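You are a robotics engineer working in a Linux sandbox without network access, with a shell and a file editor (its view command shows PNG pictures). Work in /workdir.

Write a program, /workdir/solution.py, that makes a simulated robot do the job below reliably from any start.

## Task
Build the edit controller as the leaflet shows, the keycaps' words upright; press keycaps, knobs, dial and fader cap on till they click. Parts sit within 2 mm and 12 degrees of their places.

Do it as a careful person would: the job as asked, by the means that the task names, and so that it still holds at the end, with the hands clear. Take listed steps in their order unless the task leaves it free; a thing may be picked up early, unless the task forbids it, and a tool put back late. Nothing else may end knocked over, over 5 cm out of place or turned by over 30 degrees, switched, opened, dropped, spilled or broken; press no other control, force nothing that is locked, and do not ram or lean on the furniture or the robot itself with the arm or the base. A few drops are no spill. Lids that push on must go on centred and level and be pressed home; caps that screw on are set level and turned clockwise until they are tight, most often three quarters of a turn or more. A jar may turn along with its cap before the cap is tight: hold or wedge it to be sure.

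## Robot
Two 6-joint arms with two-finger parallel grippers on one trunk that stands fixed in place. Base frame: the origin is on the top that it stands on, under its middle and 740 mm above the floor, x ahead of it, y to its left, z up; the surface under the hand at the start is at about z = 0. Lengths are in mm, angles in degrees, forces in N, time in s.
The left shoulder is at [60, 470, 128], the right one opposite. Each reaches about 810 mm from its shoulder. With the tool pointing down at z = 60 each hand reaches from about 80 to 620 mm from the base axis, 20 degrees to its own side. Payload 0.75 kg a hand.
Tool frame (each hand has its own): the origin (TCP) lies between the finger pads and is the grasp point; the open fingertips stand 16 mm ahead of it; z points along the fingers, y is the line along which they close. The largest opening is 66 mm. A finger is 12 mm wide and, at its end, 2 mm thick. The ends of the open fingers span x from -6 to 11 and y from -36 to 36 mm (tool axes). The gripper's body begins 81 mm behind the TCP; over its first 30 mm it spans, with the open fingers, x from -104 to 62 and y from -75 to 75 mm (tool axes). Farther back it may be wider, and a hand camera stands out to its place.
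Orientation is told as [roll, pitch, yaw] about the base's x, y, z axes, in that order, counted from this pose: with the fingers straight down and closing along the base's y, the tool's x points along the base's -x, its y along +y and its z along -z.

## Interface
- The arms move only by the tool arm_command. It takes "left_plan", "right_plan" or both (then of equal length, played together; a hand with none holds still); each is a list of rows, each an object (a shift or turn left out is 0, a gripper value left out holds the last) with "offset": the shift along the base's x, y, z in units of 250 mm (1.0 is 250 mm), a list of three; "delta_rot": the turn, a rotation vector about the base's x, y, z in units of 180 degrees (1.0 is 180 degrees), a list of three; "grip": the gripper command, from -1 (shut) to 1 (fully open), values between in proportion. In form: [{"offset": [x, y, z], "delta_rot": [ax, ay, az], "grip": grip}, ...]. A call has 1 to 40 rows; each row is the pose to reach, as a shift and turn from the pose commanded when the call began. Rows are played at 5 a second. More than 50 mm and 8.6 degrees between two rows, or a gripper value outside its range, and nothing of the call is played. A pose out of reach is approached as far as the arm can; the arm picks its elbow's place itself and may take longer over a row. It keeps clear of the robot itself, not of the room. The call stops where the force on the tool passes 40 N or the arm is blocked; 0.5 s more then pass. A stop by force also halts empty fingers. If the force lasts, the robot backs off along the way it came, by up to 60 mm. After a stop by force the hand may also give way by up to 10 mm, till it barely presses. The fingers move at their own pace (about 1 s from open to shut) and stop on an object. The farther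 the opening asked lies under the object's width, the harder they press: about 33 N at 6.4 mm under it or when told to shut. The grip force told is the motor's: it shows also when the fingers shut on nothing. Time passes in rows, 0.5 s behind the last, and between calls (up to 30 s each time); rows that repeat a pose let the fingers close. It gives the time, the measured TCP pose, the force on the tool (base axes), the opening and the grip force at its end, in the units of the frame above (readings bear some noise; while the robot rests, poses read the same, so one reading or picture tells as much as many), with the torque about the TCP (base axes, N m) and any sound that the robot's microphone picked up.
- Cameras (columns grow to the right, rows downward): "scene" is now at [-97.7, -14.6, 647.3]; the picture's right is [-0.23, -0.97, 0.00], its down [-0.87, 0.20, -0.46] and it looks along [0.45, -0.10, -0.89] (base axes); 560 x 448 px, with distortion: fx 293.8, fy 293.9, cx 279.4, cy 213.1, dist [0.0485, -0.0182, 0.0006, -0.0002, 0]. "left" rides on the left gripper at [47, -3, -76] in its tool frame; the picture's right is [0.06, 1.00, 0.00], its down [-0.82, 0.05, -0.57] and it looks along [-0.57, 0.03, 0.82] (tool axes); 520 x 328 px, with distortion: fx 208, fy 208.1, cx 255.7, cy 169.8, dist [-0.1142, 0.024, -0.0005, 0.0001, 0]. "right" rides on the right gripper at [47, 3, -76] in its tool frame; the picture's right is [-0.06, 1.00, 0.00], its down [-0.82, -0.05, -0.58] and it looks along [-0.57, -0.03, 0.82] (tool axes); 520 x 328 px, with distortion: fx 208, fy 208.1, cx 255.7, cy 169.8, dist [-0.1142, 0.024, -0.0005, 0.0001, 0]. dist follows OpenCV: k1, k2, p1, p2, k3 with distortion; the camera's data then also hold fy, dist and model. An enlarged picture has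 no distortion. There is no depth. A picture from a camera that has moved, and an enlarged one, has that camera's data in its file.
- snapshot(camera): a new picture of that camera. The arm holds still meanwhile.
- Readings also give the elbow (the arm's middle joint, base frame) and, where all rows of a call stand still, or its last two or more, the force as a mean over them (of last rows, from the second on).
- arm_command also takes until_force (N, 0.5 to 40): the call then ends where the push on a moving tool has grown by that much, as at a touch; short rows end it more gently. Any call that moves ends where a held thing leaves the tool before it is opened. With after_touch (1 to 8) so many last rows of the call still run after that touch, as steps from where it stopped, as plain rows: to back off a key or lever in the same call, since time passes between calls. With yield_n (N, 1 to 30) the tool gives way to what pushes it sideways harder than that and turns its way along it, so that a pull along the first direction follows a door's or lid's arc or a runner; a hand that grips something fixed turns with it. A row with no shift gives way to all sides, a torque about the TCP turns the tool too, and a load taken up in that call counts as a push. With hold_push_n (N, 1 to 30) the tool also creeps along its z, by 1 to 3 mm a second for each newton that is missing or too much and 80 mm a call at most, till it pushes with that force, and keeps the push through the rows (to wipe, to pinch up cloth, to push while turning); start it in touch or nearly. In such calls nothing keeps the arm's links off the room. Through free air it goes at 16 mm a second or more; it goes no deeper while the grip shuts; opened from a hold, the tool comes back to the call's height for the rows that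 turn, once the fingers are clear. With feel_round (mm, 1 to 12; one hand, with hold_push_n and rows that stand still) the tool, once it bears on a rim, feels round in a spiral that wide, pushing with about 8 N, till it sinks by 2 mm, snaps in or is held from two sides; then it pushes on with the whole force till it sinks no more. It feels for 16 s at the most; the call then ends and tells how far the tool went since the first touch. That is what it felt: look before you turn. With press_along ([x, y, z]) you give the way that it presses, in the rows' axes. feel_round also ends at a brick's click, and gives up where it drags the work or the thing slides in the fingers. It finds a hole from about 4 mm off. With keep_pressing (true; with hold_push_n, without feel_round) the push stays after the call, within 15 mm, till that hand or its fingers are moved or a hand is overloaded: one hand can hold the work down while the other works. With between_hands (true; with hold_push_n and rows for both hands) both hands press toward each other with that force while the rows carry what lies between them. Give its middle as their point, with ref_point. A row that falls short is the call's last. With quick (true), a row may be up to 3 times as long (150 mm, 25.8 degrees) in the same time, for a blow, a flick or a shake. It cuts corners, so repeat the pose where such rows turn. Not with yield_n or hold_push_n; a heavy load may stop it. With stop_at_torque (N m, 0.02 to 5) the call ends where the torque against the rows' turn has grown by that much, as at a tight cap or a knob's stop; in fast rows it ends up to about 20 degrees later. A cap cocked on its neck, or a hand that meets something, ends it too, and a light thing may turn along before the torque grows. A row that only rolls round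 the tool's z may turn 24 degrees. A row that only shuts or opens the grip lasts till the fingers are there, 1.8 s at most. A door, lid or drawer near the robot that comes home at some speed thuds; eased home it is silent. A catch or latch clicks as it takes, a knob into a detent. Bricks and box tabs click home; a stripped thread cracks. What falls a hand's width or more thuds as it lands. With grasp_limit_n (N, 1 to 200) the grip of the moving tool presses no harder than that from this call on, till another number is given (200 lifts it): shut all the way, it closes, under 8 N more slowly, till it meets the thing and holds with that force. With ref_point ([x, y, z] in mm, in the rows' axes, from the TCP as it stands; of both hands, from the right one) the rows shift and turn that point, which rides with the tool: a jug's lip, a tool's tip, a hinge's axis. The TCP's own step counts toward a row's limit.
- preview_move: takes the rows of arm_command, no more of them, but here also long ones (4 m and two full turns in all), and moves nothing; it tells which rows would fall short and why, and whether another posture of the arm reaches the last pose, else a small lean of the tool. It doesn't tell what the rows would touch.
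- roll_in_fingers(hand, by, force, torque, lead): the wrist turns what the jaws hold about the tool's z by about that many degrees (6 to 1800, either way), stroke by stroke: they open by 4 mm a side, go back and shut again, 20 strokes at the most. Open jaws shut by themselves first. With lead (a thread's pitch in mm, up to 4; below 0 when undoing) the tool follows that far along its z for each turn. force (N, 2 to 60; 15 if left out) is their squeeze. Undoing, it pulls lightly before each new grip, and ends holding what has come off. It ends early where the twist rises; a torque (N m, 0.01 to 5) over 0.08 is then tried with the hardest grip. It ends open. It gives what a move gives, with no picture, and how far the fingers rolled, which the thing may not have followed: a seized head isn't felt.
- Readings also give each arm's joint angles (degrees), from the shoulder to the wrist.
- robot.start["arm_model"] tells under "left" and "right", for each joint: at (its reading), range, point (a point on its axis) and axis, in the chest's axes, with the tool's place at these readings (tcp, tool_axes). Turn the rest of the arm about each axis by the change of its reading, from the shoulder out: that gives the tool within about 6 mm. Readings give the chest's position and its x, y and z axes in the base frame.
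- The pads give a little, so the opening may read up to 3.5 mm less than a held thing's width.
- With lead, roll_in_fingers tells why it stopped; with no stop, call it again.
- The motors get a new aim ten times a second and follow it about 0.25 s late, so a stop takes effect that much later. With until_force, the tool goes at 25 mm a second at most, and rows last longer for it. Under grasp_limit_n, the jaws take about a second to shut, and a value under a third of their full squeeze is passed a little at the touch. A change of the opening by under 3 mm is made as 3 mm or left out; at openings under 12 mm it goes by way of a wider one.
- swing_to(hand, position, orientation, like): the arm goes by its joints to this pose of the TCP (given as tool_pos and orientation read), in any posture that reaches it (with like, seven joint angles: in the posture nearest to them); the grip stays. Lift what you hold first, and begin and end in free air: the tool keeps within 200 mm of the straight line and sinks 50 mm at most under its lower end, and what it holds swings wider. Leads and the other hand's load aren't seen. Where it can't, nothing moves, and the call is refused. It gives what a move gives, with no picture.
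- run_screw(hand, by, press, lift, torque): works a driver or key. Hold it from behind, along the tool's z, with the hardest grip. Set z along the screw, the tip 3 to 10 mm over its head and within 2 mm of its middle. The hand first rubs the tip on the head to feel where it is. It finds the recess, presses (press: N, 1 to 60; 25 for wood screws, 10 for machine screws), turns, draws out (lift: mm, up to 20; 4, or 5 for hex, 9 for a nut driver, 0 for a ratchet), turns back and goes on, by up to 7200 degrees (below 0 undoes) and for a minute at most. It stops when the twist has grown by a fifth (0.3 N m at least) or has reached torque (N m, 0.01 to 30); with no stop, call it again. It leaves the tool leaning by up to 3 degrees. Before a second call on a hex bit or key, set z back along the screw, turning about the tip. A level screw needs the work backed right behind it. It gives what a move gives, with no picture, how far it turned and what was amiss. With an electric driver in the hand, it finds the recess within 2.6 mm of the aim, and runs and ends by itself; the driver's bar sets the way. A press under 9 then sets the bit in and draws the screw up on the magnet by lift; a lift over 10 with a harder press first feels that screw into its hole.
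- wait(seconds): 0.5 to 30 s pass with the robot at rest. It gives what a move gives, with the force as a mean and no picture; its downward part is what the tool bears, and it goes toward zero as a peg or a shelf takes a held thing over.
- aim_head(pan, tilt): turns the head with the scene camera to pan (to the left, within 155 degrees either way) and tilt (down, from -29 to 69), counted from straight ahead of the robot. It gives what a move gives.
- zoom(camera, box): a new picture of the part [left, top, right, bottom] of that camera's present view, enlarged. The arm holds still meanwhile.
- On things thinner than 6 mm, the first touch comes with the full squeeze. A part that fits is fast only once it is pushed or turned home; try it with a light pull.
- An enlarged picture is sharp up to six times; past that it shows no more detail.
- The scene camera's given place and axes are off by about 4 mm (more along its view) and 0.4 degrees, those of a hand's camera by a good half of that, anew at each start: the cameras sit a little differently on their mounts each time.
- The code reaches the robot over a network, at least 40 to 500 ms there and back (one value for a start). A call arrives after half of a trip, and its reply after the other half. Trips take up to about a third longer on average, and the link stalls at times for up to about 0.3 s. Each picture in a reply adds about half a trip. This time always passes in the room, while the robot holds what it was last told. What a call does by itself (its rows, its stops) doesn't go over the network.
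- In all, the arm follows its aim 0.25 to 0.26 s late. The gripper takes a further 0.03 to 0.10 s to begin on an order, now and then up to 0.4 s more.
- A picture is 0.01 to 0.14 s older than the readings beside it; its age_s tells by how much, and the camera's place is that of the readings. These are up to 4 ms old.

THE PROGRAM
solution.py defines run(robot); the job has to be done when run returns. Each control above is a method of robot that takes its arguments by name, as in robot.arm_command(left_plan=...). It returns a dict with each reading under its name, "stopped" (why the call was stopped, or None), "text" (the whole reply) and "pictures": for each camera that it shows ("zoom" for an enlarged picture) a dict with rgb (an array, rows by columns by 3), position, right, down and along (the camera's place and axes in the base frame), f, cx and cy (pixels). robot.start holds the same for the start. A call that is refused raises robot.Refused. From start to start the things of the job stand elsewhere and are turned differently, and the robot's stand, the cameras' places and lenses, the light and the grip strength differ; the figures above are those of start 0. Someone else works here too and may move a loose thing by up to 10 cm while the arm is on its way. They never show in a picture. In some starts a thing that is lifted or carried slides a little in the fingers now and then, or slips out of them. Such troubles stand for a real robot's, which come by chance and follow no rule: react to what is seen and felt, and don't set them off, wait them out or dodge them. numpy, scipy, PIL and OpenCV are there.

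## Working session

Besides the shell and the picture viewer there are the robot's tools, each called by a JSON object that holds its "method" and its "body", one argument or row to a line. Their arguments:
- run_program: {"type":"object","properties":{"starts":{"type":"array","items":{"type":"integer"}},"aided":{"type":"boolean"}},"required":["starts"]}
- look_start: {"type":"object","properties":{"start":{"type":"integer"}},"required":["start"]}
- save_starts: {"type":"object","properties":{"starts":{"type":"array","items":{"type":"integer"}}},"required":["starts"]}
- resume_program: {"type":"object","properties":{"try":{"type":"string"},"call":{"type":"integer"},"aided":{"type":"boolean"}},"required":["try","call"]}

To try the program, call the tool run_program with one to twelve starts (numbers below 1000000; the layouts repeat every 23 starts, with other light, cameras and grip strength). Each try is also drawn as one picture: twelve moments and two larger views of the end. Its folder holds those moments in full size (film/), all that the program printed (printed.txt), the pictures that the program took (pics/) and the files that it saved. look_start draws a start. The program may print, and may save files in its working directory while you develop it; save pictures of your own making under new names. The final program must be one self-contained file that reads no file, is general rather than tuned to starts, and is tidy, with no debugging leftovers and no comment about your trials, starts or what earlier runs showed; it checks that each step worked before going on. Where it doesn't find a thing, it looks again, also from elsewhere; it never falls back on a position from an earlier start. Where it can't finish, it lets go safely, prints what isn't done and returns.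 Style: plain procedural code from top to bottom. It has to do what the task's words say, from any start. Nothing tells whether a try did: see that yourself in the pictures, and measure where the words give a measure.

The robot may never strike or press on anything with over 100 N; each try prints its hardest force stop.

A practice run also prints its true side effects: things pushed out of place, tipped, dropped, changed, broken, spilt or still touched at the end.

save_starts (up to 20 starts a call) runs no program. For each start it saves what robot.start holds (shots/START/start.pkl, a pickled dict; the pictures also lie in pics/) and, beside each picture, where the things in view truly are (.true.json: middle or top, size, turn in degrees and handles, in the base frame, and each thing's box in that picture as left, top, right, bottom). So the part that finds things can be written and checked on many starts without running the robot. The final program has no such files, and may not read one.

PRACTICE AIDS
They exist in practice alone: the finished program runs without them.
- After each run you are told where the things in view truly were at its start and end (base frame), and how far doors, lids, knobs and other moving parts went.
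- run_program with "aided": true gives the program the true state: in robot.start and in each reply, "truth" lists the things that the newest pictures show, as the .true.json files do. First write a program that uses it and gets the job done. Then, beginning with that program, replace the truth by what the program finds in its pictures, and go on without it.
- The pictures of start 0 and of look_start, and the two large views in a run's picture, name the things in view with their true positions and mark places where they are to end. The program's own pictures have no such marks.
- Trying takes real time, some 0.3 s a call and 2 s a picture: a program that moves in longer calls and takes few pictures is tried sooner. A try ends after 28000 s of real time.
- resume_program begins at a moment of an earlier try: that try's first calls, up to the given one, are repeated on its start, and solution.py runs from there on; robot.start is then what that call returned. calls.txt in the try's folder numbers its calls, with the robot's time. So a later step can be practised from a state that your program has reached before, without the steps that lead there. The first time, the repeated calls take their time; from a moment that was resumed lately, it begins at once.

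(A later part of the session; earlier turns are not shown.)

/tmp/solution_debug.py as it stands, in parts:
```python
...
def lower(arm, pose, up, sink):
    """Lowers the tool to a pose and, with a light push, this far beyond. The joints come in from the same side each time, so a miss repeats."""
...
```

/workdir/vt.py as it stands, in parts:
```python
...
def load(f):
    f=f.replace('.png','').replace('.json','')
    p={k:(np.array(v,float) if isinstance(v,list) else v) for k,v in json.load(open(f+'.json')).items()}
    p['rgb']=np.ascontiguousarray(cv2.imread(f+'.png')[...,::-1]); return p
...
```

```bash
sed -n 800,1230p /tmp/solution_final.py
```

```text
def firm_solids(cell):
    """The head's pole with its foot, the table, the board, the case, and what is mounted on that."""
    fixed = np.array([prism(115, 0, 0, 25), prism(70, 0, 0, 700), prism(4000, 4000, -200, 0), prism(*BOARD_SIZE, -BOARD_HEIGHT, 0) @ inv(cell.board)])
    return np.vstack([fixed, CASE_SOLID @ inv(cell.case)] + [step.kind.solid @ inv(cell.case @ step.seat) for step in cell.done])


def clearance(points, solids):
    """How far each point is at least from these solids; below zero inside them."""
    return (solids[..., :3] @ points.T + solids[..., 3:]).max(1).min(0, initial=1000)


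def middle(part):
    return apply(part.pose, part.kind.middle)


def sunk(solids, kind, pose):
    """How deep a part would lie in the table or the board."""
    return max(-clearance(apply(pose, kind.points), solids[2:4]).min(), 0)


def come_to_rest(solids, view, kind, pose):
    """Slides a part along the line of sight to where it rests on one of the solids, past those that it only brushes."""
    centre = apply(pose, kind.middle)
    sight = unit(centre - view["camera"][:3, 3])
    rates = (solids[..., :3] @ sight)[..., None] + 1e-9
    crossings = -(solids[..., :3] @ apply(pose, kind.skin).T + solids[..., 3:]) / rates
    enter, leave = np.where(rates < 0, crossings, -np.inf).max(1), np.where(rates > 0, crossings, np.inf).min(1)
    first, last = np.where(enter < leave, enter, np.inf).min(1), np.where(enter < leave, leave, -np.inf).max(1)
    touches = [k for k in np.argsort(first) if first[k] < np.inf and not ((first < first[k] - 1) & (last > first[k])).any()]
    borne = [k for k in touches if (solids[k, :8] @ np.r_[centre + first[k] * sight, 1]).max() < 1]
    return moved(pose, sight * first[(borne + touches)[0]]) if touches else pose


def leads(view, kind, scale):
    """Where a part of this kind may be: pixels, each with the point of the part that would show there. scale is in pixels a mm."""
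    shrink = min(1.0, 1 / scale)
    rgb = cv2.resize(view["rgb"], None, fx=shrink, fy=shrink, interpolation=cv2.INTER_AREA)
    signs = [(kind.colour, kind.size[:2].mean() / 3, kind.size[2] * (1 if kind is JOG_DIAL else 0.65))]
    if kind is SWITCHES:
        signs = [("brown", 3.5, 21), ("light", 5, 13)]
    found = []
    for colour, radius, height in signs:
        if colour in HUES:
            like = likeness(rgb, colour)
        else:
            like = rgb.min(-1) / 140 if colour == "light" else -np.log(rgb.max(-1) + 30)
        radius *= scale * shrink
        blob = cv2.GaussianBlur(like, (0, 0), radius) - cv2.GaussianBlur(like, (0, 0), 2 * radius)
        rows, columns = np.nonzero((blob == cv2.dilate(blob, np.ones((2 * int(radius) + 3,) * 2))) & (blob > 0.04))
        order = np.argsort(-blob[rows, columns])[:kind.count + (4 if colour in HUES else 14)]
        found += [((np.array([columns[k], rows[k]]) + 0.5) / shrink - 0.5, height * UP) for k in order]
    return found


def attitudes(kind):
    """The ways a part can be turned, in groups: upright, lying or upside down, and leaning."""
    spins = np.arange(0, 360 / kind.sides, 15) if kind.sides else [0]
    yaws = np.arange(0, 360 if kind is SWITCHES else 180, 15)
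    lying = [rz(yaw) @ rx(90) @ rz(spin) for yaw in yaws for spin in ((0, 90) if kind.sides == 2 else (0,))]
    upturned = [rz(spin) @ rx(180) for spin in spins] if kind in (FADER_CAP, JOG_DIAL) else []
    tilts = (22, 45, 68, 112, 135) if kind in (SWITCHES, FADER_CAP) else (22, 45, 68)
    leaning = [rz(yaw) @ rx(tilt) @ rz(spin - yaw) for tilt in tilts for yaw in np.arange(0, 360, 45 if tilt == 22 else 30) for spin in spins[::2]]
    return [rz(spin) for spin in spins], (lying if kind is not SHUTTLE_RING else []) + upturned, leaning


def about_middle(pose, kind, spread):
    """Turns a covariance in the room's axes, about a part's middle, into one for twists of its pose."""
    change = np.kron(np.eye(2), pose[:3, :3].T)
    change[:3, 3:] = np.radians(np.cross(np.eye(3), kind.middle)) @ pose[:3, :3].T
    return change @ spread @ change.T


def refine(solids, view, kind, pose, leaning, blockers):
    """Fits a resting part more closely; unless it leans, it only slides and turns on its support."""
    scale = view["f"] / norm(pose[:3, 3] - view["camera"][:3, 3])
    score = 0.0
    for widths in (np.array([1.2, 0.8, 0.6]) * scale, np.maximum(np.array([0.5, 0.35]) * scale, 0.8)):
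        pose = come_to_rest(solids, view, kind, pose)
        spread = np.diag(np.square([3, 3, 2, 8, 8, 8] if leaning else [3, 3, 0.3, 0.2, 0.2, 8]))
        pose, score, _ = fit(view, kind.shape, pose, about_middle(pose, kind, spread), blockers, 0, widths, 1.3 * scale)
    return pose, score * ramp(len(outline(view, kind.shape, pose, blockers, scale)[0]) / kind.size.max(), 0.8, 2)


def lookalike(cell, view, kind, pose):
    """What comes off the score of a fit that lies, in the picture, on a mounted part of the same kind or on a part of another colour."""
    eye = view["camera"][:3, 3]
    twins = [piece(None, apply(cell.case @ step.seat, kind.points)) for step in cell.done if step.kind is kind]
    body = sample(view["rgb"], project(view, apply(pose, (kind.middle + BODY_SPOTS * kind.size)[None])))
    shares = {other.colour: likeness(body, other.colour).mean() for other in KEYS + [FADER_CAP, kind] if other.colour in HUES}
    foreign = (max(shares.values()) - shares.get(kind.colour, 0)) * (kind is not SHUTTLE_RING)
    return 0.25 * covered(2 * apply(pose, [kind.middle]) - eye, eye, twins, 2)[0] + 0.6 * ramp(foreign, 0.1, 0.4)


def locate(cell, view, kind, pixel, point, groups):
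    """The best pose for a part of this kind, of which this point shows at this pixel, and how well it fits."""
    blockers, solids = view["blockers"] + [(CASE[:1], cell.case)], firm_solids(cell)[2:]
    near = (solids[..., :3] @ on_level(view, pixel, 45) + solids[..., 3]).max(1) < 45
    solids, best = solids[near | (np.arange(len(solids)) < 2)], (None, 0.0)
    for group in groups:
        tries = []
        for axes in attitudes(kind)[group]:
            pose = come_to_rest(solids, view, kind, frame(axes, on_level(view, pixel, 30) - axes @ point))
            scale = view["f"] / norm(pose[:3, 3] - view["camera"][:3, 3])
            places, normals, materials = outline(view, kind.shape, pose, blockers, 2.2 * scale)
            if len(places) >= 10:
                pixels = project(view, apply(pose, places))
                offset, strength = best_shift(view, pixels, normals, materials, max(int(kind.size.max() / 4 * scale), 2), max(int(scale / 1.5), 1))
                tries.append((strength, moved(pose, view["camera"][:3, :2] @ offset / scale)))
        for _, pose in sorted(tries, key=lambda one: -one[0])[:2 + 2 * group]:
            pose, score = refine(solids, view, kind, pose, group == 2, blockers)
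            score += 0.1 * ramp(read_faces(view, kind, pose)[2], 0.5, 0.7) * bool(kind.word) - 0.04 * group - lookalike(cell, view, kind, pose)
            if score > best[1]:
                best = pose, score
        if best[1] > (0.92 if kind.word else 0.8):
            break
    return best


def hidden_share(view, kind, pose):
    """How much of a part would be outside the picture or behind the fingers."""
    spots = apply(pose, kind.middle + BODY_SPOTS * kind.size)
    hidden = ~inside(view, project(view, spots))
    for shape, there in view["blockers"]:
        hidden |= covered(apply(inv(there), spots), apply(inv(there), view["camera"][:3, 3]), shape, 1.0)
    return hidden.mean()


def missing(cell, kind):
    """How many parts of a kind are neither mounted, nor held, nor known to lie somewhere."""
    return kind.count - sum(one.kind is kind for one in cell.done + cell.parts + [arm.held for arm in cell.arms if arm.held])


def find_parts(cell, view, kinds):
    """Adds the missing parts of these kinds that show in a view to the loose parts."""
    eye = view["camera"][:3, 3]
    scale = view["f"] / norm(eye - (cell.board[:3, 3] if eye[2] > 400 else on_level(view, np.array(view["rgb"].shape[1::-1]) / 2, 20)))
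    taken = [(step.kind, cell.case @ step.seat) for step in cell.done] + [(part.kind, part.pose) for part in cell.parts]
    open_leads = [(kind, pixel, point, (None, 0.0)) for kind in kinds if missing(cell, kind) for pixel, point in leads(view, kind, scale)]
    for group, least in ((0, 0.78), (1, 0.7), (2, 0.55)):
        hulls = [piece(None, apply(pose, kind.points)) for kind, pose in taken] + [piece(None, circle(115, 0) + circle(115, 25))]
        tried = []
        for kind, pixel, point, best in open_leads:
            place = on_level(view, pixel[None], 0)
            behind = apply(inv(cell.board), place[0])[0] > BOARD_SIZE[0] / 2 + 35
            if missing(cell, kind) and ray(view, pixel)[2] < -0.3 and not covered(place, eye, hulls)[0] and not (behind and group):
                pose, score = locate(cell, view, kind, pixel, point, (group,))
                if pose is not None:
                    score *= score > 0.8 or all(norm(apply(pose, kind.middle) - spot) > 15 for spot in cell.empty)
                    score -= 0.1 * behind + 0.3 * ramp(hidden_share(view, kind, pose), 0, 0.15)
                tried.append((kind, pixel, point, max(best, (pose, score), key=lambda r: r[1])))
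        open_leads = sorted(tried, key=lambda lead: -lead[3][1])
        for kind, _, _, (pose, score) in open_leads:
            if score > least and missing(cell, kind) and all(norm(apply(pose, kind.middle) - apply(there, other.middle))
                                                             > 0.4 * (kind.size.min() + other.size.min()) + 2 for other, there in taken):
                pose, certain, _ = read_faces(view, kind, pose)
                cell.parts.append(Record(kind=kind, pose=pose, known=certain and abs(pose[2, 2]) > 0.99 and score > 0.78, looks=[], seen_close=False))
                taken.append((kind, pose))


def mounted_shapes(cell):
    return [(step.kind.shape, step.seat) for step in cell.done]


def head_view(cell):
    """Looks over the table with the arms out of the way, and notes where the case is. Returns the view, or None without a case."""
    for arm in cell.arms:
        park(arm)
    picture = wide_picture(cell.robot)
    if cell.board is None:
        view = as_view(picture)
        case, score = find_case(view, [])
        if score < 0.6:
            return None
        board = find_board(view, case)[0]
        cell.board = frame(rz(turn_vector(board)[2]), (board[0, 3], board[1, 3], BOARD_HEIGHT))
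        cell.eye, cell.white = cell.board @ inv(board) @ view["camera"], case_colour(view, case)
    view = as_view(picture, cell.eye, cell.white)
    case, score = find_case(view, mounted_shapes(cell), cell.case)
    if score < 0.6:
        return None
    cell.case = case
    return view


def take_stock(cell, view):
    """Finds the loose parts anew, but for those just seen from close by, and checks that what only rests on the case is still there."""
    cell.parts = [part for part in cell.parts if part.seen_close]
    find_parts(cell, view, KINDS)
    for step in list(cell.done):
        seat = cell.case @ step.seat
        others = [(one.kind.shape, cell.case @ one.seat) for one in cell.done if one is not step] + [(one.kind.shape, one.pose) for one in cell.parts]
        if not step.clicks and all(norm((pose - seat)[:2, 3]) > 20 for _, pose in others):
            score = fit(view, step.kind.shape, seat, [0.7, 0.7, 0.7, 1, 1, 2], others, 0, (2, 1.5, 1, 1), 2.5)[1]
            if score < 0.45:
                cell.done.remove(step)
                find_parts(cell, view, [step.kind])


def survey(cell):
    view = head_view(cell)
    if view is not None:
        take_stock(cell, view)




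# ---------------------------------------------------------------- telling top from bottom, and reading the words

def face_drawing(kind, top):
    """What a part's top or underside shows, brighter or darker than the rest, at four pixels a mm."""
    drawing = np.zeros((56, 76) if kind.word else (28, 56) if kind.sides else (44, 44), np.float32)
    y, x = (np.indices(drawing.shape) - (np.array(drawing.shape)[:, None, None] - 1) / 2) / 4
    if not top:
        drawing[np.hypot(x, y) < 3.2 if not kind.sides else (np.abs(x) < 3.3) & (np.abs(y) < (3.3 if kind.word else 1.7))] = -1
    elif kind is FADER_CAP:
        drawing[np.abs(y) < 0.8] = 1
    elif kind.word:
        ink = cv2.putText(np.zeros((200, 600), np.uint8), kind.word, (30, 150), cv2.FONT_HERSHEY_SIMPLEX, 5, 255, 20 if len(kind.word) > 3 else 25)
        left, up, width, height = cv2.boundingRect(ink)
        across, high = {2: (38, 26), 3: (68, 24), 4: (68, 18)}[len(kind.word)]
        ink = cv2.resize(ink[up:up + height, left:left + width], (across, high), interpolation=cv2.INTER_AREA) / 255
        drawing[28 - high // 2:28 + high // 2, 38 - across // 2:38 + across // 2] = ink if kind.colour in ("green", "red", "blue") else -ink
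    return drawing


def face_match(view, kind, pose):
    """How well the face that is turned to the camera matches its drawing, and how squarely it is seen."""
    eye = apply(inv(pose), view["camera"][:3, 3]) - kind.middle
    top = eye[2] > 0
    drawing = face_drawing(kind, top)
    rows, columns = (np.indices(np.add(drawing.shape, 12)) - (np.array(drawing.shape)[:, None, None] + 11) / 2) / 4
    points = np.stack([columns, rows * (-1 if top else 1), np.full(rows.shape, kind.size[2] * top)], -1)
    patch = sample(view["rgb"], project(view, apply(pose, points)))
    patch = np.log((patch.min(-1) if drawing.max() > 0 else patch.mean(-1)) + 10)
    patch, drawing = [cv2.GaussianBlur(one, (0, 0), 1.3) - cv2.GaussianBlur(one, (0, 0), 12) for one in (patch, drawing)]
    squareness = abs(unit(eye - np.sign(eye[2]) * kind.middle)[2]) * (abs(eye[2]) > kind.middle[2])
    if not drawing.any():
        return None, squareness
    contrast = cv2.matchTemplate(patch, drawing, cv2.TM_CCOEFF).max() / (drawing ** 2).sum()
    return cv2.matchTemplate(patch, drawing, cv2.TM_CCOEFF_NORMED).max() * ramp(contrast, 0.03, 0.15), squareness


def read_faces(view, kind, pose):
    """Turns a pose, which fits a part's outline, so that it fits its marks too. Also tells whether that is certain, and the match."""
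    if kind in (SWITCHES, SHUTTLE_RING, JOG_DIAL):
        return pose, True, 0.0
    centre = shift(*kind.middle)
    options = [pose @ centre @ frame(rx(flip) @ rz(spin)) @ inv(centre) for flip in (0, 180) for spin in ((0, 90, 180, 270) if kind.word else (0,))]
    matches, squareness = zip(*[face_match(view, kind, option) for option in options])
    matches = np.array([0.5 if match is None else match for match in matches])
    best = matches.argmax()
    word_shows = (view["camera"][:3, 3] - options[best][:3, 3]) @ options[best][:3, 2] > kind.middle[2]
    rivals = [match for k, match in enumerate(matches) if k != best and (word_shows or options[k][:3, 2] @ options[best][:3, 2] < 0)]
    return options[best], bool(squareness[0] > 0.45 and matches[best] > 0.45 and matches[best] - max(rivals) > 0.08), matches[best]


# ---------------------------------------------------------------- planning how to take a part

STANDOFF = 38.0
POLE = np.array([-10.0, 0])
# The outline of a finger at several depths: z, least and greatest x, and thickness.
FINGER = ((16, -1, 9, 2), (11, -2.5, 10, 4), (5, -5, 11, 6.4), (-2, -7, 12.5, 9.2), (-10, -10, 15, 12.4), (-22, -15, 17.5, 17), (-42, -22, 22, 25),
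          (-48, -23, 28, 45), (-70, -32, 32, 45))
FINGER_POINTS = np.array([(x, y, z) for z, low, high, thick in FINGER for x in (low, (low + high) / 2, high) for y in (min(1.9 - 0.12 * z, 4), thick)])
BODY_POINTS = np.array([(x, y, z) for x, z, half in ((-104, -95, 22), (-104, -125, 22), (-64, -110, 22), (-32, -81, 75), (32, -81, 75), (62, -78, 16))
                        for y in (-half, 0, half)])
# The points of the hand that come nearest to the arm's own foot.
BULK = np.array([(0, 30, -40), (0, -30, -40), (-58, 0, -98)] + [(x, y, -110) for x in (-35, 35) for y in (-23, 23)])


def surroundings(cell, but=None):
    """What the hand has to keep clear of: firm things, loose parts, and the leaflet that leans back behind the board."""
    loose = [part.kind.solid @ inv(part.pose) for part in cell.parts if part is not but]
    wall = cell.board @ frame(ry(23), (BOARD_SIZE[0] / 2 + 10, 0, -BOARD_HEIGHT))
    return Record(firm=firm_solids(cell), loose=np.vstack(loose + [np.zeros((0, 10, 4))]), wall=inv(wall)[0])


def crowding(room, tool, gap):
    """The cost of having the hand at this pose, by how near it comes to things."""
    finger = FINGER_POINTS + (0, gap / 2, 0)
    points = apply(tool, np.vstack([finger, finger * (1, -1, 1), BODY_POINTS]))
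    margins = np.r_[np.tile((16 - finger[:, 2]) / 25, 2), np.full(len(BODY_POINTS), 5)]
    firm, loose = [(clearance(points, solids) - margins).min() for solids in (room.firm, room.loose)]
    return (np.interp(firm, (-4, 0, 1.5, 4), (100, 20, 2, 0)) + np.interp(loose, (-6, -1, 1.5, 6), (40, 8, 2, 0))
            + max((points @ room.wall[:3] + room.wall[3]).max() + 10, 0) / 4)


def strain(arm, tool):
    """The cost of a tool pose, and of the one from which it is approached, by how near the joints come to their ends and the arm to the robot."""
    cost = 0.0
    for pose in (tool, tool @ shift(0, 0, -STANDOFF)):
        joints = joints_for(arm, pose)
        share = np.abs(2 * joints - LOWEST - HIGHEST) / (HIGHEST - LOWEST)
        shoulder, wrist = SHOULDERS[arm.hand][:2] - POLE, apply(pose, (0, 0, -199.7))[:2] - POLE
        nearest = shoulder + (wrist - shoulder) * np.clip(shoulder @ (shoulder - wrist) / norm(wrist - shoulder) ** 2, 0, 1)
        foot = norm(apply(pose, BULK) - SHOULDERS[arm.hand] * (1, 1, 0.2), axis=1).min()
        if share.max() >= 1 or foot < 145 or norm(nearest) < 75 or (wrist[0] < 0 and wrist[1] * shoulder[1] < 0):
            return np.inf
        cost += (ramp(share, 0.6, 1) ** 2).sum() + 0.1 * share[5] + 20 * ramp(foot, 180, 145) ** 2 + 14 * ramp(joints[2], 40, 26)
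    return cost


def tilt_cost(tilt):
    return abs(tilt) / 40 + 1.5 * ((tilt + 4) / 48) ** 4


def grasps(kind, pose, tilts):
    """The tool poses that pinch a part, each with the width between the fingers and the tool's tilt. The rubber ring is taken by its wall."""
    if kind.sides:
        lines = [(pose[:3, k], kind.size[k]) for k in range(2 if kind is SWITCHES else 3)]
    elif kind is SHUTTLE_RING:
        lines = [(pose[:3, :3] @ rz(spin)[:, 0], RING_WALL) for spin in range(0, 360, 30)]
    elif abs(pose[2, 2]) > 0.99:
        lines = [(pose[:3, :3] @ rz(spin)[:, 0], kind.size[0]) for spin in range(0, 180, 15 if len(tilts) == 1 else 30)]
    else:
        lines = [(unit(np.cross(pose[:3, 2], UP)), kind.size[0]), (pose[:3, 2], kind.size[2])]
    for (line, width), side in itertools.product(lines, (1, -1)):
        if abs(line[2]) < 0.45:
            down = unit(line * line[2] - UP)
            point = apply(pose, kind.grip) + line * (kind.size[0] - width) / 2 * (kind is SHUTTLE_RING)
            for tilt in tilts:
                axes = np.c_[np.cross(side * line, down), side * line, down] @ ry(tilt)
                yield frame(axes, point - axes @ PINCH), width, tilt


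def takes(cell, part, room, tilts, limit):
    """The ways in which an arm can take a part."""
    found, lift = [], min(sunk(room.firm, part.kind, part.pose), 3) * UP
    for tool, width, tilt in grasps(part.kind, part.pose, tilts):
        for arm in cell.arms:
            failed = sum(other is arm and norm(untwist(inv(pose) @ tool) / (15, 15, 15, 20, 20, 20)) < 1 for other, pose in cell.failures)
            cost = strain(arm, tool) + tilt_cost(tilt) + 7 * failed
            if cost < limit:
                gaps = [(0, min(width + 16, 66)), (1.5, min(width + 9, 66))]
                price, gap = min((price + crowding(room, moved(tool, lift), gap), gap) for price, gap in gaps)
                if cost + price < limit:
                    found.append(Record(arm=arm, part=part, tool=tool, width=width, gap=gap, hold=inv(tool) @ part.pose, cost=cost + price, release=None))
    return found


def best_seat(cell, room, arm, step, hold, width):
    """Of the turns that look alike on the seat, the one that suits the arm best: its cost and the part's pose in the case's frame."""
    options = []
    for spin in range(0, 360, 360 if step.kind.word else 360 // (step.kind.sides or 12)):
        target = step.seat @ frame(rz(spin))
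        tool = cell.case @ target @ inv(hold)
        cost = strain(arm, tool)
        options.append((cost + crowding(room, tool, min(width + 8, 66)) if cost < np.inf else cost, target))
    return min(options, key=lambda option: option[0])


def rests(kind, hold):
    """The ways to set a held part down: the cost, the tool's tilt, the side that will lie below, and the turns still needed then."""
    if kind.sides:
        sides = [side * np.eye(3)[k] for k in (0, 1) for side in (1, -1)]
    else:
        sides = [side * unit(np.cross(UP, hold[1, :3] if abs(hold[1, 2]) < 0.7 else hold[0, :3])) for side in (1, -1)]
    for below, needed in [(-UP, 0)] + [(side, 1) for side in sides if kind is not SHUTTLE_RING] + [(UP, 2)] * (kind is not SWITCHES):
        down = hold[:3, :3] @ below
        if abs(down[1]) < 0.25:
            level = -np.degrees(np.arctan2(down[0], down[2]))
            across = np.abs(np.cross(below, hold[1, :3]))
            slack = 0.45 * np.degrees(np.arctan2(across ** 2 @ kind.size - 5.2, below ** 2 @ kind.size))
            for share in (0, 0.5, 1):
                tilt = level - np.sign(level) * min(share * slack, abs(level))
                if -55 <= tilt <= 46:
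                    yield tilt_cost(tilt) + 2 * share, tilt, below, needed


def free_spots(cell, room, arm, part, step):
    """Open places on the board or on the table before it, at which this arm can leave a part for one that reaches the seat."""
    spots = np.array([(x, y, 0.0) for x in range(70, 391, 15) for y in range(-380, 341, 15)])
    local = apply(inv(cell.board), spots)
    beyond = (np.abs(local[:, :2]) - np.divide(BOARD_SIZE, 2)).max(1)
    spots[:, 2] = BOARD_HEIGHT * (beyond < 0)
    others = np.vstack([room.firm[:2], room.firm[4:], room.loose])
    free = np.minimum(clearance(spots + 8 * UP, others), np.abs(beyond) + 12 * (beyond < 0)) - part.kind.size.max() / 2
    seat = apply(cell.case, step.seat[:3, 3])
    reach = {hand: norm((spots - shoulder)[:, :2], axis=1) for hand, shoulder in SHOULDERS.items()}
    onward = np.min([ramp(reach[hand], 480, 600) + ramp(norm((seat - shoulder)[:2]), 540, 570) for hand, shoulder in SHOULDERS.items()], axis=0)
    cost = (8 * ramp(free, 55, 12) ** 2 + 8 * onward + 8 * ramp(reach[arm.hand], 480, 600) + norm(spots - part.pose[:3, 3], axis=1) / 300
            + 3 * ramp(norm(spots[:, :2], axis=1), 150, 70) + sum(3 * (norm(spots - other, axis=1) < 40) for other in cell.stops[:-1])
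            + 100 * ((free < 14) | (local[:, 0] > BOARD_SIZE[0] / 2) | (reach[arm.hand] < 220)))
    chosen = []
    while len(chosen) < 6 and cost.min() < 100:
        chosen.append(spots[cost.argmin()])
        cost[norm(spots - chosen[-1], axis=1) < 40] = 100
    return chosen


def placings(room, move, spot, tilt, below):
    """The ways to leave a part on a spot, cheapest first: the cost, its pose when let go, and its pose at rest."""
    kind, found = move.part.kind, []
    for yaw in range(0, 360, 20):
        axes = rz(yaw) @ DOWN @ ry(tilt) @ move.hold[:3, :3]
        release, rest = [frame(a, spot - (a @ kind.grip) * (1, 1, 0) - (kind.points @ a[2]).min() * UP) for a in (axes, turn_onto(axes @ below, -UP) @ axes)]
        cost = strain(move.arm, release @ inv(move.hold))
        if cost < np.inf:
            found.append((cost + crowding(room, release @ inv(move.hold), min(move.width + 12, 66)), release, rest))
    return sorted(found, key=lambda one: one[0])


def best_move(cell, room, part, step, stops, limit):
    """The best way to take a part so that it gets to its seat after being set down so many times, or None."""
    upright = part.pose[2, 2] > 0.99
    if stops == 0:
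        moves = takes(cell, part, room, (0,), limit) if upright else []
        for move in moves:
            move.cost += best_seat(cell, room, move.arm, step, move.hold, move.width)[0]
        return min([move for move in moves if move.cost < limit], key=lambda move: move.cost, default=None)
    moves = takes(cell, part, room, (0, -20, 20, -35, 35) if upright else range(-55, 46, 5), limit)
    choices = sorted(((move.cost + cost + 3 * needed, move, tilt, below) for move in moves for cost, tilt, below, needed in rests(part.kind, move.hold)
                      if needed < stops), key=lambda choice: choice[0])
    spots = {arm.hand: free_spots(cell, room, arm, part, step) for arm in cell.arms} if choices else {}
    tries = 40 if stops == 1 else 6
    for cost, move, tilt, below in choices[:16]:
        options = sorted(((price + rank / 2, release, rest) for rank, spot in enumerate(spots[move.arm.hand])
                          for price, release, rest in placings(room, move, spot, tilt, below)[:4] if price < limit / 2), key=lambda option: option[0])
        for price, release, rest in options[:min(tries, 8 if stops == 1 else 3)]:
            tries -= 1
            if best_move(cell, room, Record(kind=part.kind, pose=rest), step, stops - 1, limit):
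                move.release, move.rest, move.cost = release, rest, cost + price
                return move
    return None


def plan(cell, parts, step, fewest):
    """The next move toward a step, as far from other things as can be, and with few stops but the fewest at least.
```

```bash
sed -n 1230,1630p /tmp/solution_final.py
```

```text
    The more stops the step has taken already, the more it counts to need few.
    """
    weight = 0.3 + 0.4 * len(cell.stops[1:])
    for rank, stops in sorted(itertools.product(range(3), range(fewest, 4)), key=lambda pair: pair[0] + weight * pair[1]):
        moves = [move for move in (best_move(cell, surroundings(cell, part), part, step, stops, (10, 22, 60)[rank]) for part in parts) if move]
        if moves:
            return min(moves, key=lambda move: move.cost)
    return None


# ---------------------------------------------------------------- looking at a part from the hand

def recognise(cell, arm, part, times):
    """Looks for a part where it is expected, or near there, and notes its pose and whether that is sure. Tells whether it was seen."""
    kind, centre = part.kind, middle(part)
    view = look(arm, centre, times * min(45 / kind.size[0], 1))
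    scale = view["f"] / norm(centre - view["camera"][:3, 3])
    tilt = 0.5 if np.abs(part.pose[2, 2 * (kind is SWITCHES):3]).max() > 0.999 else 3
    spread = about_middle(part.pose, kind, np.diag(np.square([5, 5, 1.5, tilt, tilt, 6])))
    pose, score, _ = max((fit(view, kind.shape, part.pose, spread, view["blockers"] + [(CASE[:1], cell.case)], search,
                              np.array([1.5, 1, 0.6, 0.4, 0.35]) * scale, 1.2 * scale) for search in (3, 9)), key=lambda r: r[1])
    score -= lookalike(cell, view, kind, pose)
    if score < (0.7 if part.known else 0.8):
        near = [lead for lead in leads(view, kind, scale) if norm(lead[0] - project(view, centre)) < 22 * scale][:2]
        other, rival = max([locate(cell, view, kind, *lead, (0, 1, 2)) for lead in near], key=lambda r: r[1], default=(None, 0))
        if rival > score:
            pose, score = other, rival
    if score < 0.55:
        part.known = False
        return False
    sight = unit(centre - view["camera"][:3, 3])
    pose = moved(pose, sight / min(sight[2], -0.5) * max(sunk(firm_solids(cell), kind, pose) - 1.5, 0))
    read, certain, _ = read_faces(view, kind, pose)
    part.known = certain or (part.known and norm(turn_vector(inv(part.pose) @ pose)) < 20)
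    part.pose, part.seen_close = read if certain or not part.known else pose, True
    return True


def lookout(cell, part):
    """The best place from which a hand can look at a part from the side, unlike those of earlier looks: its cost, arm, tool pose and direction."""
    centre, room, options = middle(part), surroundings(cell), []
    between = np.vstack([room.firm, surroundings(cell, part).loose])
    for arm, yaw, tilt in itertools.product(cell.arms, range(0, 360, 30), (-15, 5)):
        axes = rz(yaw) @ DOWN @ ry(tilt)
        tool = frame(axes, centre - axes @ (-35, 0, 78))
        sight = unit(apply(tool, arm.mount[:3, 3]) - centre)
        cost = strain(arm, tool) + crowding(room, tool, 66) + 8 * ramp(clearance(centre + np.outer(np.arange(12, 80, 6), sight), between).min(), 8, 0)
        cost += 10 * ramp(abs(sight @ part.pose[:3, 2]), 0.75, 0.3) + sum(6 * ramp(angle_between(sight, other), 70, 20) for other in part.looks)
        options.append((cost, arm, tool, sight))
    return min(options, key=lambda option: option[0])


def inspect(cell, part):
    """Looks at how a part lies. Tells whether it may still be there."""
    cost, arm, tool, sight = lookout(cell, part)
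    part.looks.append(sight)
    if cost < 100 and not travel(cell, arm, tool, 66):
        return True
    seen = cost < 100 and recognise(cell, arm, part, 2.5)
    part.known = part.known or (seen and len(part.looks) >= 3)
    return seen or len(part.looks) < 2


def search(cell, kind):
    """Looks for a part with the hands' cameras, first behind the case, where the head cannot see."""
    behind, cell.searches = cell.case[:3, 3] + (80, 0, 0), cell.searches + 1
    for spot in sorted((np.array([x, y, 10.0]) for x in (130, 340) for y in range(-400, 401, 160)), key=lambda spot: norm(spot - behind)):
        arm = cell.arms[int(spot[1] < 0)]
        pose = viewpoint(arm, spot, (-50, 0, 50)[cell.searches % 3], (-15, 0), 210)
        if missing(cell, kind) and pose is not None and travel(cell, arm, pose, 66):
            find_parts(cell, look(arm, spot, 1.6), [kind])
    for part in cell.parts:
        part.seen_close = part.seen_close or part.kind is kind
    return any(part.kind is kind for part in cell.parts)


# ---------------------------------------------------------------- taking and setting down

def holding(arm):
    """Tells whether the part is still between the fingers, and forgets it if not."""
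    if arm.gap < 2.5:
        arm.held = None
    return arm.held is not None


def let_go(arm):
    """Opens the fingers a little and draws them back along their length."""
    command(arm, [arm.aim] * 3, min(max(arm.gap, arm.width) + 8, 66))
    arm.held = None
    here = tool_pose(arm)
    go(arm, [here @ shift(0, 0, -14), moved(here @ shift(0, 0, -STANDOFF), (0, 0, 3))], 12)


def pick(cell, move):
    """Takes a part and lifts it. Returns True if it is held, None if it lies otherwise than was thought, and False if the grasp failed."""
    arm, part = move.arm, move.part
    if not travel(cell, arm, move.tool @ shift(0, 0, -STANDOFF), move.gap) or not recognise(cell, arm, part, 2.5):
        return False
    tool = part.pose @ inv(move.hold)
    if not part.known or norm(apply(tool, PINCH) - apply(move.tool, PINCH)) > 7 or norm(turn_vector(inv(move.tool) @ tool)) > 12:
        return None
    miss = close_in(arm, tool)
    arm.width = move.width
    if norm(miss) < 5:
        command(arm, [arm.aim] * 2, 0)
    if abs(arm.gap + 1 - move.width) > 3:
        let_go(arm)
        return False
    cell.parts.remove(part)
    arm.held, arm.hold = part, moved(move.hold, tool[:3, :3].T @ miss * (1, 0, 1))
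    go(arm, [moved(tool_pose(arm), (0, 0, 25))], 10)
    return holding(arm)


def set_down(cell, arm, release, rest):
    """Leaves the held part at a free spot and looks at how it has come to lie."""
    part, tool = arm.held, release @ inv(arm.hold)
    if not travel(cell, arm, moved(tool, 25 * UP)) or not holding(arm):
        return False
    if lower(arm, tool, UP, 2.5) and tool_pose(arm)[2, 3] > tool[2, 3] + 2 and arm.force[2] < 5:
        bear(arm, UP, 6)
    bear(arm, UP, 1)
    part.pose, part.looks, part.known = moved(rest, (tool_pose(arm) - tool)[:3, 3] * (1, 1, 0)), [], True
    let_go(arm)
    cell.parts.append(part)
    cell.stops.append(rest[:3, 3])
    recognise(cell, arm, part, 2.2)
    return True


def put_aside(cell, arm, step):
    """Leaves the held part at the nearest free spot, upright if it can."""
    room, move = surroundings(cell), Record(arm=arm, part=arm.held, hold=arm.hold, width=arm.width)
    spots = free_spots(cell, room, arm, arm.held, step)
    options = [(cost + 3 * needed + price + rank / 2, release, rest) for cost, tilt, below, needed in rests(arm.held.kind, arm.hold)
               for rank, spot in enumerate(spots) for price, release, rest in placings(room, move, spot, tilt, below)[:1]]
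    for _, release, rest in sorted(options, key=lambda option: option[0])[:3]:
        if holding(arm):
            set_down(cell, arm, release, rest)
    if holding(arm):
        axes = overhead(arm, tool_pose(arm))[:3, :3]
        travel(cell, arm, frame(axes, (spots + [SHOULDERS[arm.hand] * (2, 0.4, 0)])[0] + 30 * UP - axes @ PINCH))
        let_go(arm)


# ---------------------------------------------------------------- putting a part on the case

def measure_hold(arm):
    """Looks at how the part sits in the fingers. Tells whether it was seen."""
    kind = arm.held.kind
    view = look(arm, apply(tool_pose(arm) @ arm.hold, kind.middle), min(3.5, 115 / kind.size[0]))
    view["camera"], blockers = inv(tool_pose(arm)) @ view["camera"], [(fingers(arm.gap), np.eye(4))]
    view["rgb"] *= np.clip(280 / np.percentile(view["rgb"], 95), 1, 2.5)
    sight = apply(arm.hold, kind.middle) - view["camera"][:3, 3]
    scale, results = view["f"] / norm(sight), []
    for reach, depths, tilts in ((0, (0,), (0,)), (3, (-3, 0, 3), (-5, 0, 5)), (9, (-7, 0, 7), (-30, -20, -10, 0, 10, 20, 30))):
        for deeper, tilt in itertools.product(depths, tilts):
            guess = moved(shift(*PINCH) @ frame(ry(tilt)) @ shift(*-PINCH) @ arm.hold, deeper * unit(sight))
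            spread = about_middle(guess, kind, np.diag(np.square([2, 1, 2, 2 if kind is SHUTTLE_RING else 0.05, 3, 0.05])))
            pose, score, _ = fit(view, kind.shape, guess, spread, blockers, reach, np.array([0.7, 0.45, 0.3, 0.2, 0.2]) * scale, 0.9 * scale)
            change = untwist(shift(*-PINCH) @ pose @ inv(arm.hold) @ shift(*PINCH))
            results.append((score - min(0.01 * norm(change / (1, 0.7, 1, 2, 2, 2)), 0.12), pose))
        score, pose = max(results, key=lambda r: r[0])
        if reach and score > 0.62:
            break
    if score > 0.42:
        read, certain, match = read_faces(view, kind, pose)
        arm.hold = read if certain and match > 0.6 and kind.word else pose
    return score > 0.42


def measure_case(cell, arm, kind, pose, otherwise=None):
    """The case's pose, if this hand's camera sees it past a part. Where it juts out over the board's edge it may have tipped."""
    view = look(arm, None, 1.25)
    shape = CASE + [one for step in cell.done for one in placed(step.kind.shape, step.seat)]
    edge = cell.board @ shift(-BOARD_SIZE[0] / 2, 0, 0)
    juts = int(apply(inv(edge) @ cell.case, oblong(260, 136, 0))[:, 0].min() < -20)
    best = None, 0.0
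    for reach, tips in ((5, (0,)), (5, (-3, -6, -9, 3, 6, 9) * juts), (22, (0,))):
        for tip in tips:
            guess = edge @ frame(ry(tip)) @ inv(edge) @ cell.case
            found = fit(view, shape, guess, [4, 4, 2, 1 + juts, 1 + juts, 1.5], view["blockers"] + [(kind.shape, pose)], reach, (4, 2.5, 1.5, 1, 0.8, 0.8), 3.5)
            best = max(best, found[:2], key=lambda r: r[1])
        if best[1] > 0.8:
            break
    return best[0] if best[1] > 0.62 else otherwise


def slide_on(cell, arm, step, target):
    """Pushes the held part lightly until it slides on or bears, and follows the case if that tips. Returns how far the part is from its seat."""
    case = cell.case
    for again in (False, True):
        for force in (7, 9, 11, 13):
            if (inv(case @ target) @ tool_pose(arm) @ arm.hold)[2, 3] > step.depth - 4 and arm.force @ case[:3, 2] < 5.5:
                bear(arm, case[:3, 2], force)
        case = measure_case(cell, arm, step.kind, tool_pose(arm) @ arm.hold, case)
        miss = (inv(case @ target) @ tool_pose(arm) @ arm.hold)[:3, 3]
        if again or miss[2] < step.depth - 3 or norm(miss[:2]) > 1.5 or arm.force @ case[:3, 2] > 5.5:
            return miss
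        go(arm, [case @ target @ shift(0, 0, miss[2] - 1) @ inv(arm.hold)], 5)


def set_on(cell, arm, step, target):
    """Sets the held part on what it goes on. The aim is corrected by each miss, and later spirals out. Tells whether it went on."""
    kind, offset, tries = step.kind, np.zeros(2), 0
    for _ in range(14):
        above = target @ shift(0, 0, step.depth + 16)
        if not (travel(cell, arm, cell.case @ above @ inv(arm.hold)) and holding(arm) and measure_hold(arm)):
            return False
        case = measure_case(cell, arm, kind, tool_pose(arm) @ arm.hold)
        if case is None:
            return False
        cell.case, tool = case, case @ target @ inv(arm.hold)
        if strain(arm, tool) + crowding(surroundings(cell), tool, min(arm.width + 8, 66)) > 70:
            return False
        if norm(untwist(inv(case @ above) @ tool_pose(arm) @ arm.hold) / (10, 10, 16, 6, 6, 6)) > 1:
            continue
        if not lower(arm, case @ target @ shift(*offset, step.depth) @ inv(arm.hold), case[:3, 2], min(step.depth, 5.5)):
            return False
        miss = slide_on(cell, arm, step, target)
        if miss[2] < step.depth - 3 and norm(miss[:2]) < 3:
            return holding(arm)
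        tries += 1
        offset -= (miss[:2] - spiral(tries - 1)) * (1 if tries == 1 else 0.6) + spiral(tries - 1) - spiral(tries)
        offset *= min(1, 6 / norm(offset))
    return False


def spiral(tries):
    return rz(137 * tries)[:2, 0] * (0.6 + 0.11 * tries) * (tries > 2)


def seated(cell, arm, step, target):
    """Looks whether a part sits on its seat, and notes where the case is now."""
    kind = step.kind
    case = measure_case(cell, arm, kind, cell.case @ target)
    if case is None:
        return False
    cell.case, seat, results = case, case @ target, []
    view = look(arm, apply(seat, kind.middle), min(2.5, 115 / kind.size[0]))
    for higher, reach in ((0, 0), (0, 2.5), (3, 0), (7, 0), (7, 2.5)):
        pose, score, _ = fit(view, kind.shape, seat @ shift(0, 0, higher), [0.5, 0.5, 1.5, 1, 1, 3], view["blockers"], reach, (5, 3, 2, 1.5, 1.3))
        miss = untwist(inv(seat) @ pose)
        results.append((score - 0.01 * min(norm(miss[:5]), 5), miss))
    score, miss = max(results, key=lambda r: r[0])
    return score > 0.48 and norm(miss[:2]) < 2.5 and -5 < miss[2] < (step.depth - 2.3 if step.clicks else 2) and norm(miss[3:5]) < 7


def found_seated(cell, step):
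    """Goes to look whether a part that shows nowhere else is on its seat."""
    cost, arm, tool, _ = lookout(cell, Record(kind=step.kind, pose=cell.case @ step.seat, looks=[]))
    return cost < 100 and travel(cell, arm, tool, 66) and seated(cell, arm, step, step.seat)


def press(cell, arm, step, lean, offset, tries):
    """Presses on a part's top with the shut fingertips, harder and harder, until it clicks or they stray. Where the case tips, the push follows it.

    Returns the way that the case's top faced then, and how far the fingertips were from the part's middle.
    """
    case, here, clicks, tips = cell.case, tool_pose(arm), arm.clicks, PINCH + 2 * UP
    axes, top = turn_onto(here[:3, 2], -lean) @ here[:3, :3], step.seat @ shift(0, 0, step.kind.size[2] + 1)
    touch = frame(axes, apply(case @ top, (*offset, 0)) - axes @ tips)
    above, miss, force, hardest = moved(touch, 30 * case[:3, 2]), np.zeros(3), 6, 37 if tries else 33
    going = travel(cell, arm, above, 0) and lower(arm, touch, case[:3, 2], 3)
    while going and arm.clicks == clicks and norm(miss[:2]) < 4.5 + tries and force < 1.4 * hardest and arm.force @ case[:3, 2] < hardest:
        force += 4 if arm.force @ case[:3, 2] < 30 else 2
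        going = bear(arm, case[:3, 2], force)
        if arm.clicks == clicks and norm(apply(inv(case @ top) @ tool_pose(arm), tips) + UP) > 4:
            case = measure_case(cell, arm, step.kind, case @ step.seat, case)
        miss = apply(inv(case @ top) @ tool_pose(arm), tips)
    bear(arm, case[:3, 2], 2)
    go(arm, [moved(tool_pose(arm), 12 * case[:3, 2]), above], 5)
    return case[:3, 2], miss[:2]


def press_home(cell, arm, step):
    """Presses a seated part, and tells whether it clicked. A part that is pressed off its middle cocks, so the aim is corrected each time."""
    lean, offset, clicks = cell.case[:3, 2], np.zeros(2), arm.clicks
    for tries in range(6):
        lean, miss = press(cell, arm, step, lean, offset + 2 * spiral(tries), tries)
        if arm.clicks == clicks:
            cell.case = measure_case(cell, arm, step.kind, cell.case @ step.seat, cell.case)
        if arm.clicks > clicks:
            return True
        offset = np.clip(offset - 0.7 * miss, -4, 4)
    return False


def mount(cell, arm, step):
    """Puts the held part on its seat and presses it home. Tells whether it is there."""
    cost, target = best_seat(cell, surroundings(cell), arm, step, arm.hold, arm.width)
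    clicks = arm.clicks
    if cost > 70 or not set_on(cell, arm, step, target):
        return False
    if bear(arm, cell.case[:3, 2], 8):
        bear(arm, cell.case[:3, 2], 1)
    let_go(arm)
    aside = moved(tool_pose(arm), 15 * UP - 10 * rz(arm.joints[0])[:, 0])
    there = seated(cell, arm, step, target) or (go(arm, [aside]) and seated(cell, arm, step, target))
    if there and step.clicks and arm.clicks == clicks and not press_home(cell, arm, step):
        there = found_seated(cell, step)
        cell.silent += [step] if there else []
    if there or (step.clicks and arm.clicks > clicks):
        cell.done, cell.stops = cell.done + [step], []
    return step in cell.done


# ---------------------------------------------------------------- the job

def get_ready(cell):
    """Finds the case, calibrates both arms on it and finds the parts. Tells whether that worked."""
    for tilt, turned in ((62, 0), (58, 20), (66, -20), (62, 10)):
        cell.robot.aim_head(pan=-3, tilt=tilt)
        cell.board = cell.case = None
        if head_view(cell) is None:
            continue
        case = cell.case
        if all(calibrate(cell, arm, turned) for arm in cell.arms):
            view = head_view(cell)
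            if view is not None and norm(untwist(inv(case) @ cell.case)) < 2.5:
                take_stock(cell, view)
                return True
    return False


def next_move(cell, parts, step):
    """The next move for one of these parts, or else one that clears a neighbour out of the way."""
    neighbours = [other for other in cell.parts if other not in parts and any(norm(middle(other) - middle(part)) < 55 for part in parts)]
    for group in [parts] + [[other] for other in neighbours]:
        own = next(other for other in STEPS if other.kind is group[0].kind and other not in cell.done)
        move = plan(cell, group, own, 0 if own is step and group is parts else 1)
        if move:
            return move
    return None


def work_on(cell, step):
    """Does the next thing that a step needs. Tells whether the parts are still where they are thought to be."""
    on_case = [part for part in cell.parts if (np.abs(apply(inv(cell.case), middle(part)) - 20 * UP) < (130, 68, 20)).all()]
    parts = on_case[:1] or [part for part in cell.parts if part.kind is step.kind]
    if not parts and not step.clicks and found_seated(cell, step):
        cell.done.append(step)
        return True
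    if not parts:
        cell.empty = cell.empty if search(cell, step.kind) else []
        return not missing(cell, step.kind) or any(part.kind is step.kind for part in cell.parts)
    known = [part for part in parts if part.known]
    move = next_move(cell, known, step) if known else None
    if move is None:
        part = min(parts, key=lambda part: (part.known, len(part.looks)))
        if inspect(cell, part):
            return True
        cell.empty.append(middle(part))
        cell.parts.remove(part)
        return False
    arm = move.arm
    taken = pick(cell, move)
    if taken is None:
        return True
    if not taken:
        cell.failures.append((arm, move.tool))
        move.part.seen_close = False
        return False
    if set_down(cell, arm, move.release, move.rest) if move.release is not None else mount(cell, arm, step):
        return True
    if holding(arm):
        survey(cell)
        if holding(arm) and move.release is None and step is next_step(cell) and mount(cell, arm, step):
            return True
    if not holding(arm):
        return False
    put_aside(cell, arm, step)
    return True


def next_step(cell):
    return next((step for step in STEPS if step not in cell.done), None)


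def run(robot):
    cell = Record(robot=robot, arms=[new_arm(robot, hand) for hand in SHOULDERS], board=None, case=None, parts=[], done=[], silent=[], empty=[],
                  failures=[], stops=[], searches=0)
    tried = []
    if get_ready(cell):
        while next_step(cell) and tried.count(next_step(cell)) < 30:
            tried.append(next_step(cell))
            if not work_on(cell, tried[-1]):
                survey(cell)
    for arm in cell.arms:
        park(arm)
    left = [step.kind.name for step in STEPS if step not in cell.done]
    print("Not mounted: " + ", ".join(left) if left else "All parts are mounted.")
    if cell.silent:
        print("Pressed, but no click was heard: " + ", ".join(step.kind.name for step in cell.silent))
```

```bash
cd /workdir && ls shots | head -50 | tr '\n' ' '; echo; ls data/r27/134 | head -20; ls data/r27/134/pics | head -20
```

```text
0 1 10 11 12 13 14 15 16 17 18 19 2 20 21 22 3 4 5 6 7 8 9 
calls.txt
film
film.png
log.pkl
log.txt
pics
printed.txt
solution.py
000_left.json
000_left.png
000_right.json
000_right.png
000_scene.json
000_scene.png
009_scene.json
009_scene.png
010_zoom.json
010_zoom.png
011_zoom.json
011_zoom.png
012_zoom.json
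012_zoom.png
013_zoom.json
013_zoom.png
014_zoom.json
014_zoom.png
015_zoom.json
015_zoom.png
```

```bash
cd /workdir && cat > t_leaf.py <<'EOF'
import json, glob, cv2, numpy as np
tiles=[]
for s in range(23):
    f=glob.glob(f'shots/{s}/pics/*scene.png')[0]
    t=json.load(open(f.replace('.png','.true.json')))
    items = t if isinstance(t,list) else t.get('things',t)
    im=cv2.imread(f)
    box=None
    for it in items:
        if 'leaflet' in json.dumps(it)[:80].lower():
            box=it.get('box')
    if s==0: print([ (i.get('name'), list(i.keys())) for i in items][:30])
    if box is None: print(s,'no leaflet'); continue
    l,tp,r,b=[int(v) for v in box]
    c=im[max(tp,0):b,max(l,0):r]
    tiles.append(cv2.resize(c,(380,230),interpolation=cv2.INTER_CUBIC))
while len(tiles)%4: tiles.append(np.zeros_like(tiles[0]))
cv2.imwrite('m.png',np.vstack([np.hstack(tiles[i:i+4]) for i in range(0,len(tiles),4)]))
EOF
python3 t_leaf.py
```

```text
[('controller case', ['name', 'centre', 'size', 'yaw', 'tilt', 'foot_top_z', 'box']), ('key switch', ['name', 'centre', 'size', 'yaw', 'tilt', 'foot_top_z', 'box']), ('key switch', ['name', 'centre', 'size', 'yaw', 'tilt', 'foot_top_z', 'box']), ('key switch', ['name', 'centre', 'size', 'yaw', 'tilt', 'foot_top_z', 'box']), ('key switch', ['name', 'centre', 'size', 'yaw', 'tilt', 'foot_top_z', 'box']), ('key switch', ['name', 'centre', 'size', 'yaw', 'tilt', 'foot_top_z', 'box']), ('key switch', ['name', 'centre', 'size', 'yaw', 'tilt', 'foot_top_z', 'box']), ('shuttle ring', ['name', 'centre', 'size', 'yaw', 'tilt', 'foot_top_z', 'box']), ('keycap', ['name', 'centre', 'size', 'yaw', 'tilt', 'foot_top_z', 'box']), ('keycap', ['name', 'centre', 'size', 'yaw', 'tilt', 'foot_top_z', 'box']), ('keycap', ['name', 'centre', 'size', 'yaw',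 'tilt', 'foot_top_z', 'box']), ('keycap', ['name', 'centre', 'size', 'yaw', 'tilt', 'foot_top_z', 'box']), ('keycap', ['name', 'centre', 'size', 'yaw', 'tilt', 'foot_top_z', 'box']), ('keycap', ['name', 'centre', 'size', 'yaw', 'tilt', 'foot_top_z', 'box']), ('jog dial', ['name', 'centre', 'size', 'yaw', 'tilt', 'foot_top_z', 'box']), ('encoder knob', ['name', 'centre', 'size', 'yaw', 'tilt', 'foot_top_z', 'box'])]
0 no leaflet
1 no leaflet
2 no leaflet
3 no leaflet
4 no leaflet
5 no leaflet
6 no leaflet
7 no leaflet
8 no leaflet
9 no leaflet
10 no leaflet
11 no leaflet
12 no leaflet
13 no leaflet
14 no leaflet
15 no leaflet
16 no leaflet
17 no leaflet
18 no leaflet
19 no leaflet
20 no leaflet
21 no leaflet
22 no leaflet
  File "/workdir/t_leaf.py", line 18, in <module>
    cv2.imwrite('m.png',np.vstack([np.hstack(tiles[i:i+4]) for i in range(0,len(tiles),4)]))
                        ~~~~~~~~~^^^^^^^^^^^^^^^^^^^^^^^^^^^^^^^^^^^^^^^^^^^^^^^^^^^^^^^^^^
    return _nx.concatenate(arrs, 0, dtype=dtype, casting=casting)
           ~~~~~~~~~~~~~~~^^^^^^^^^^^^^^^^^^^^^^^^^^^^^^^^^^^^^^^
ValueError: need at least one array to concatenate
```

```bash
cd /workdir && cat > t_leaf.py <<'EOF'
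import json, glob, cv2, numpy as np
tiles=[]
for s in range(23):
    f=glob.glob(f'shots/{s}/pics/*scene.png')[0]
    im=cv2.imread(f)
    tiles.append(cv2.resize(im[20:190,120:440],None,fx=1.3,fy=1.3,interpolation=cv2.INTER_CUBIC))
while len(tiles)%4: tiles.append(np.zeros_like(tiles[0]))
cv2.imwrite('m.png',np.vstack([np.hstack(tiles[i:i+4]) for i in range(0,len(tiles),4)]))
EOF
python3 t_leaf.py
```

```text
(no output)
```

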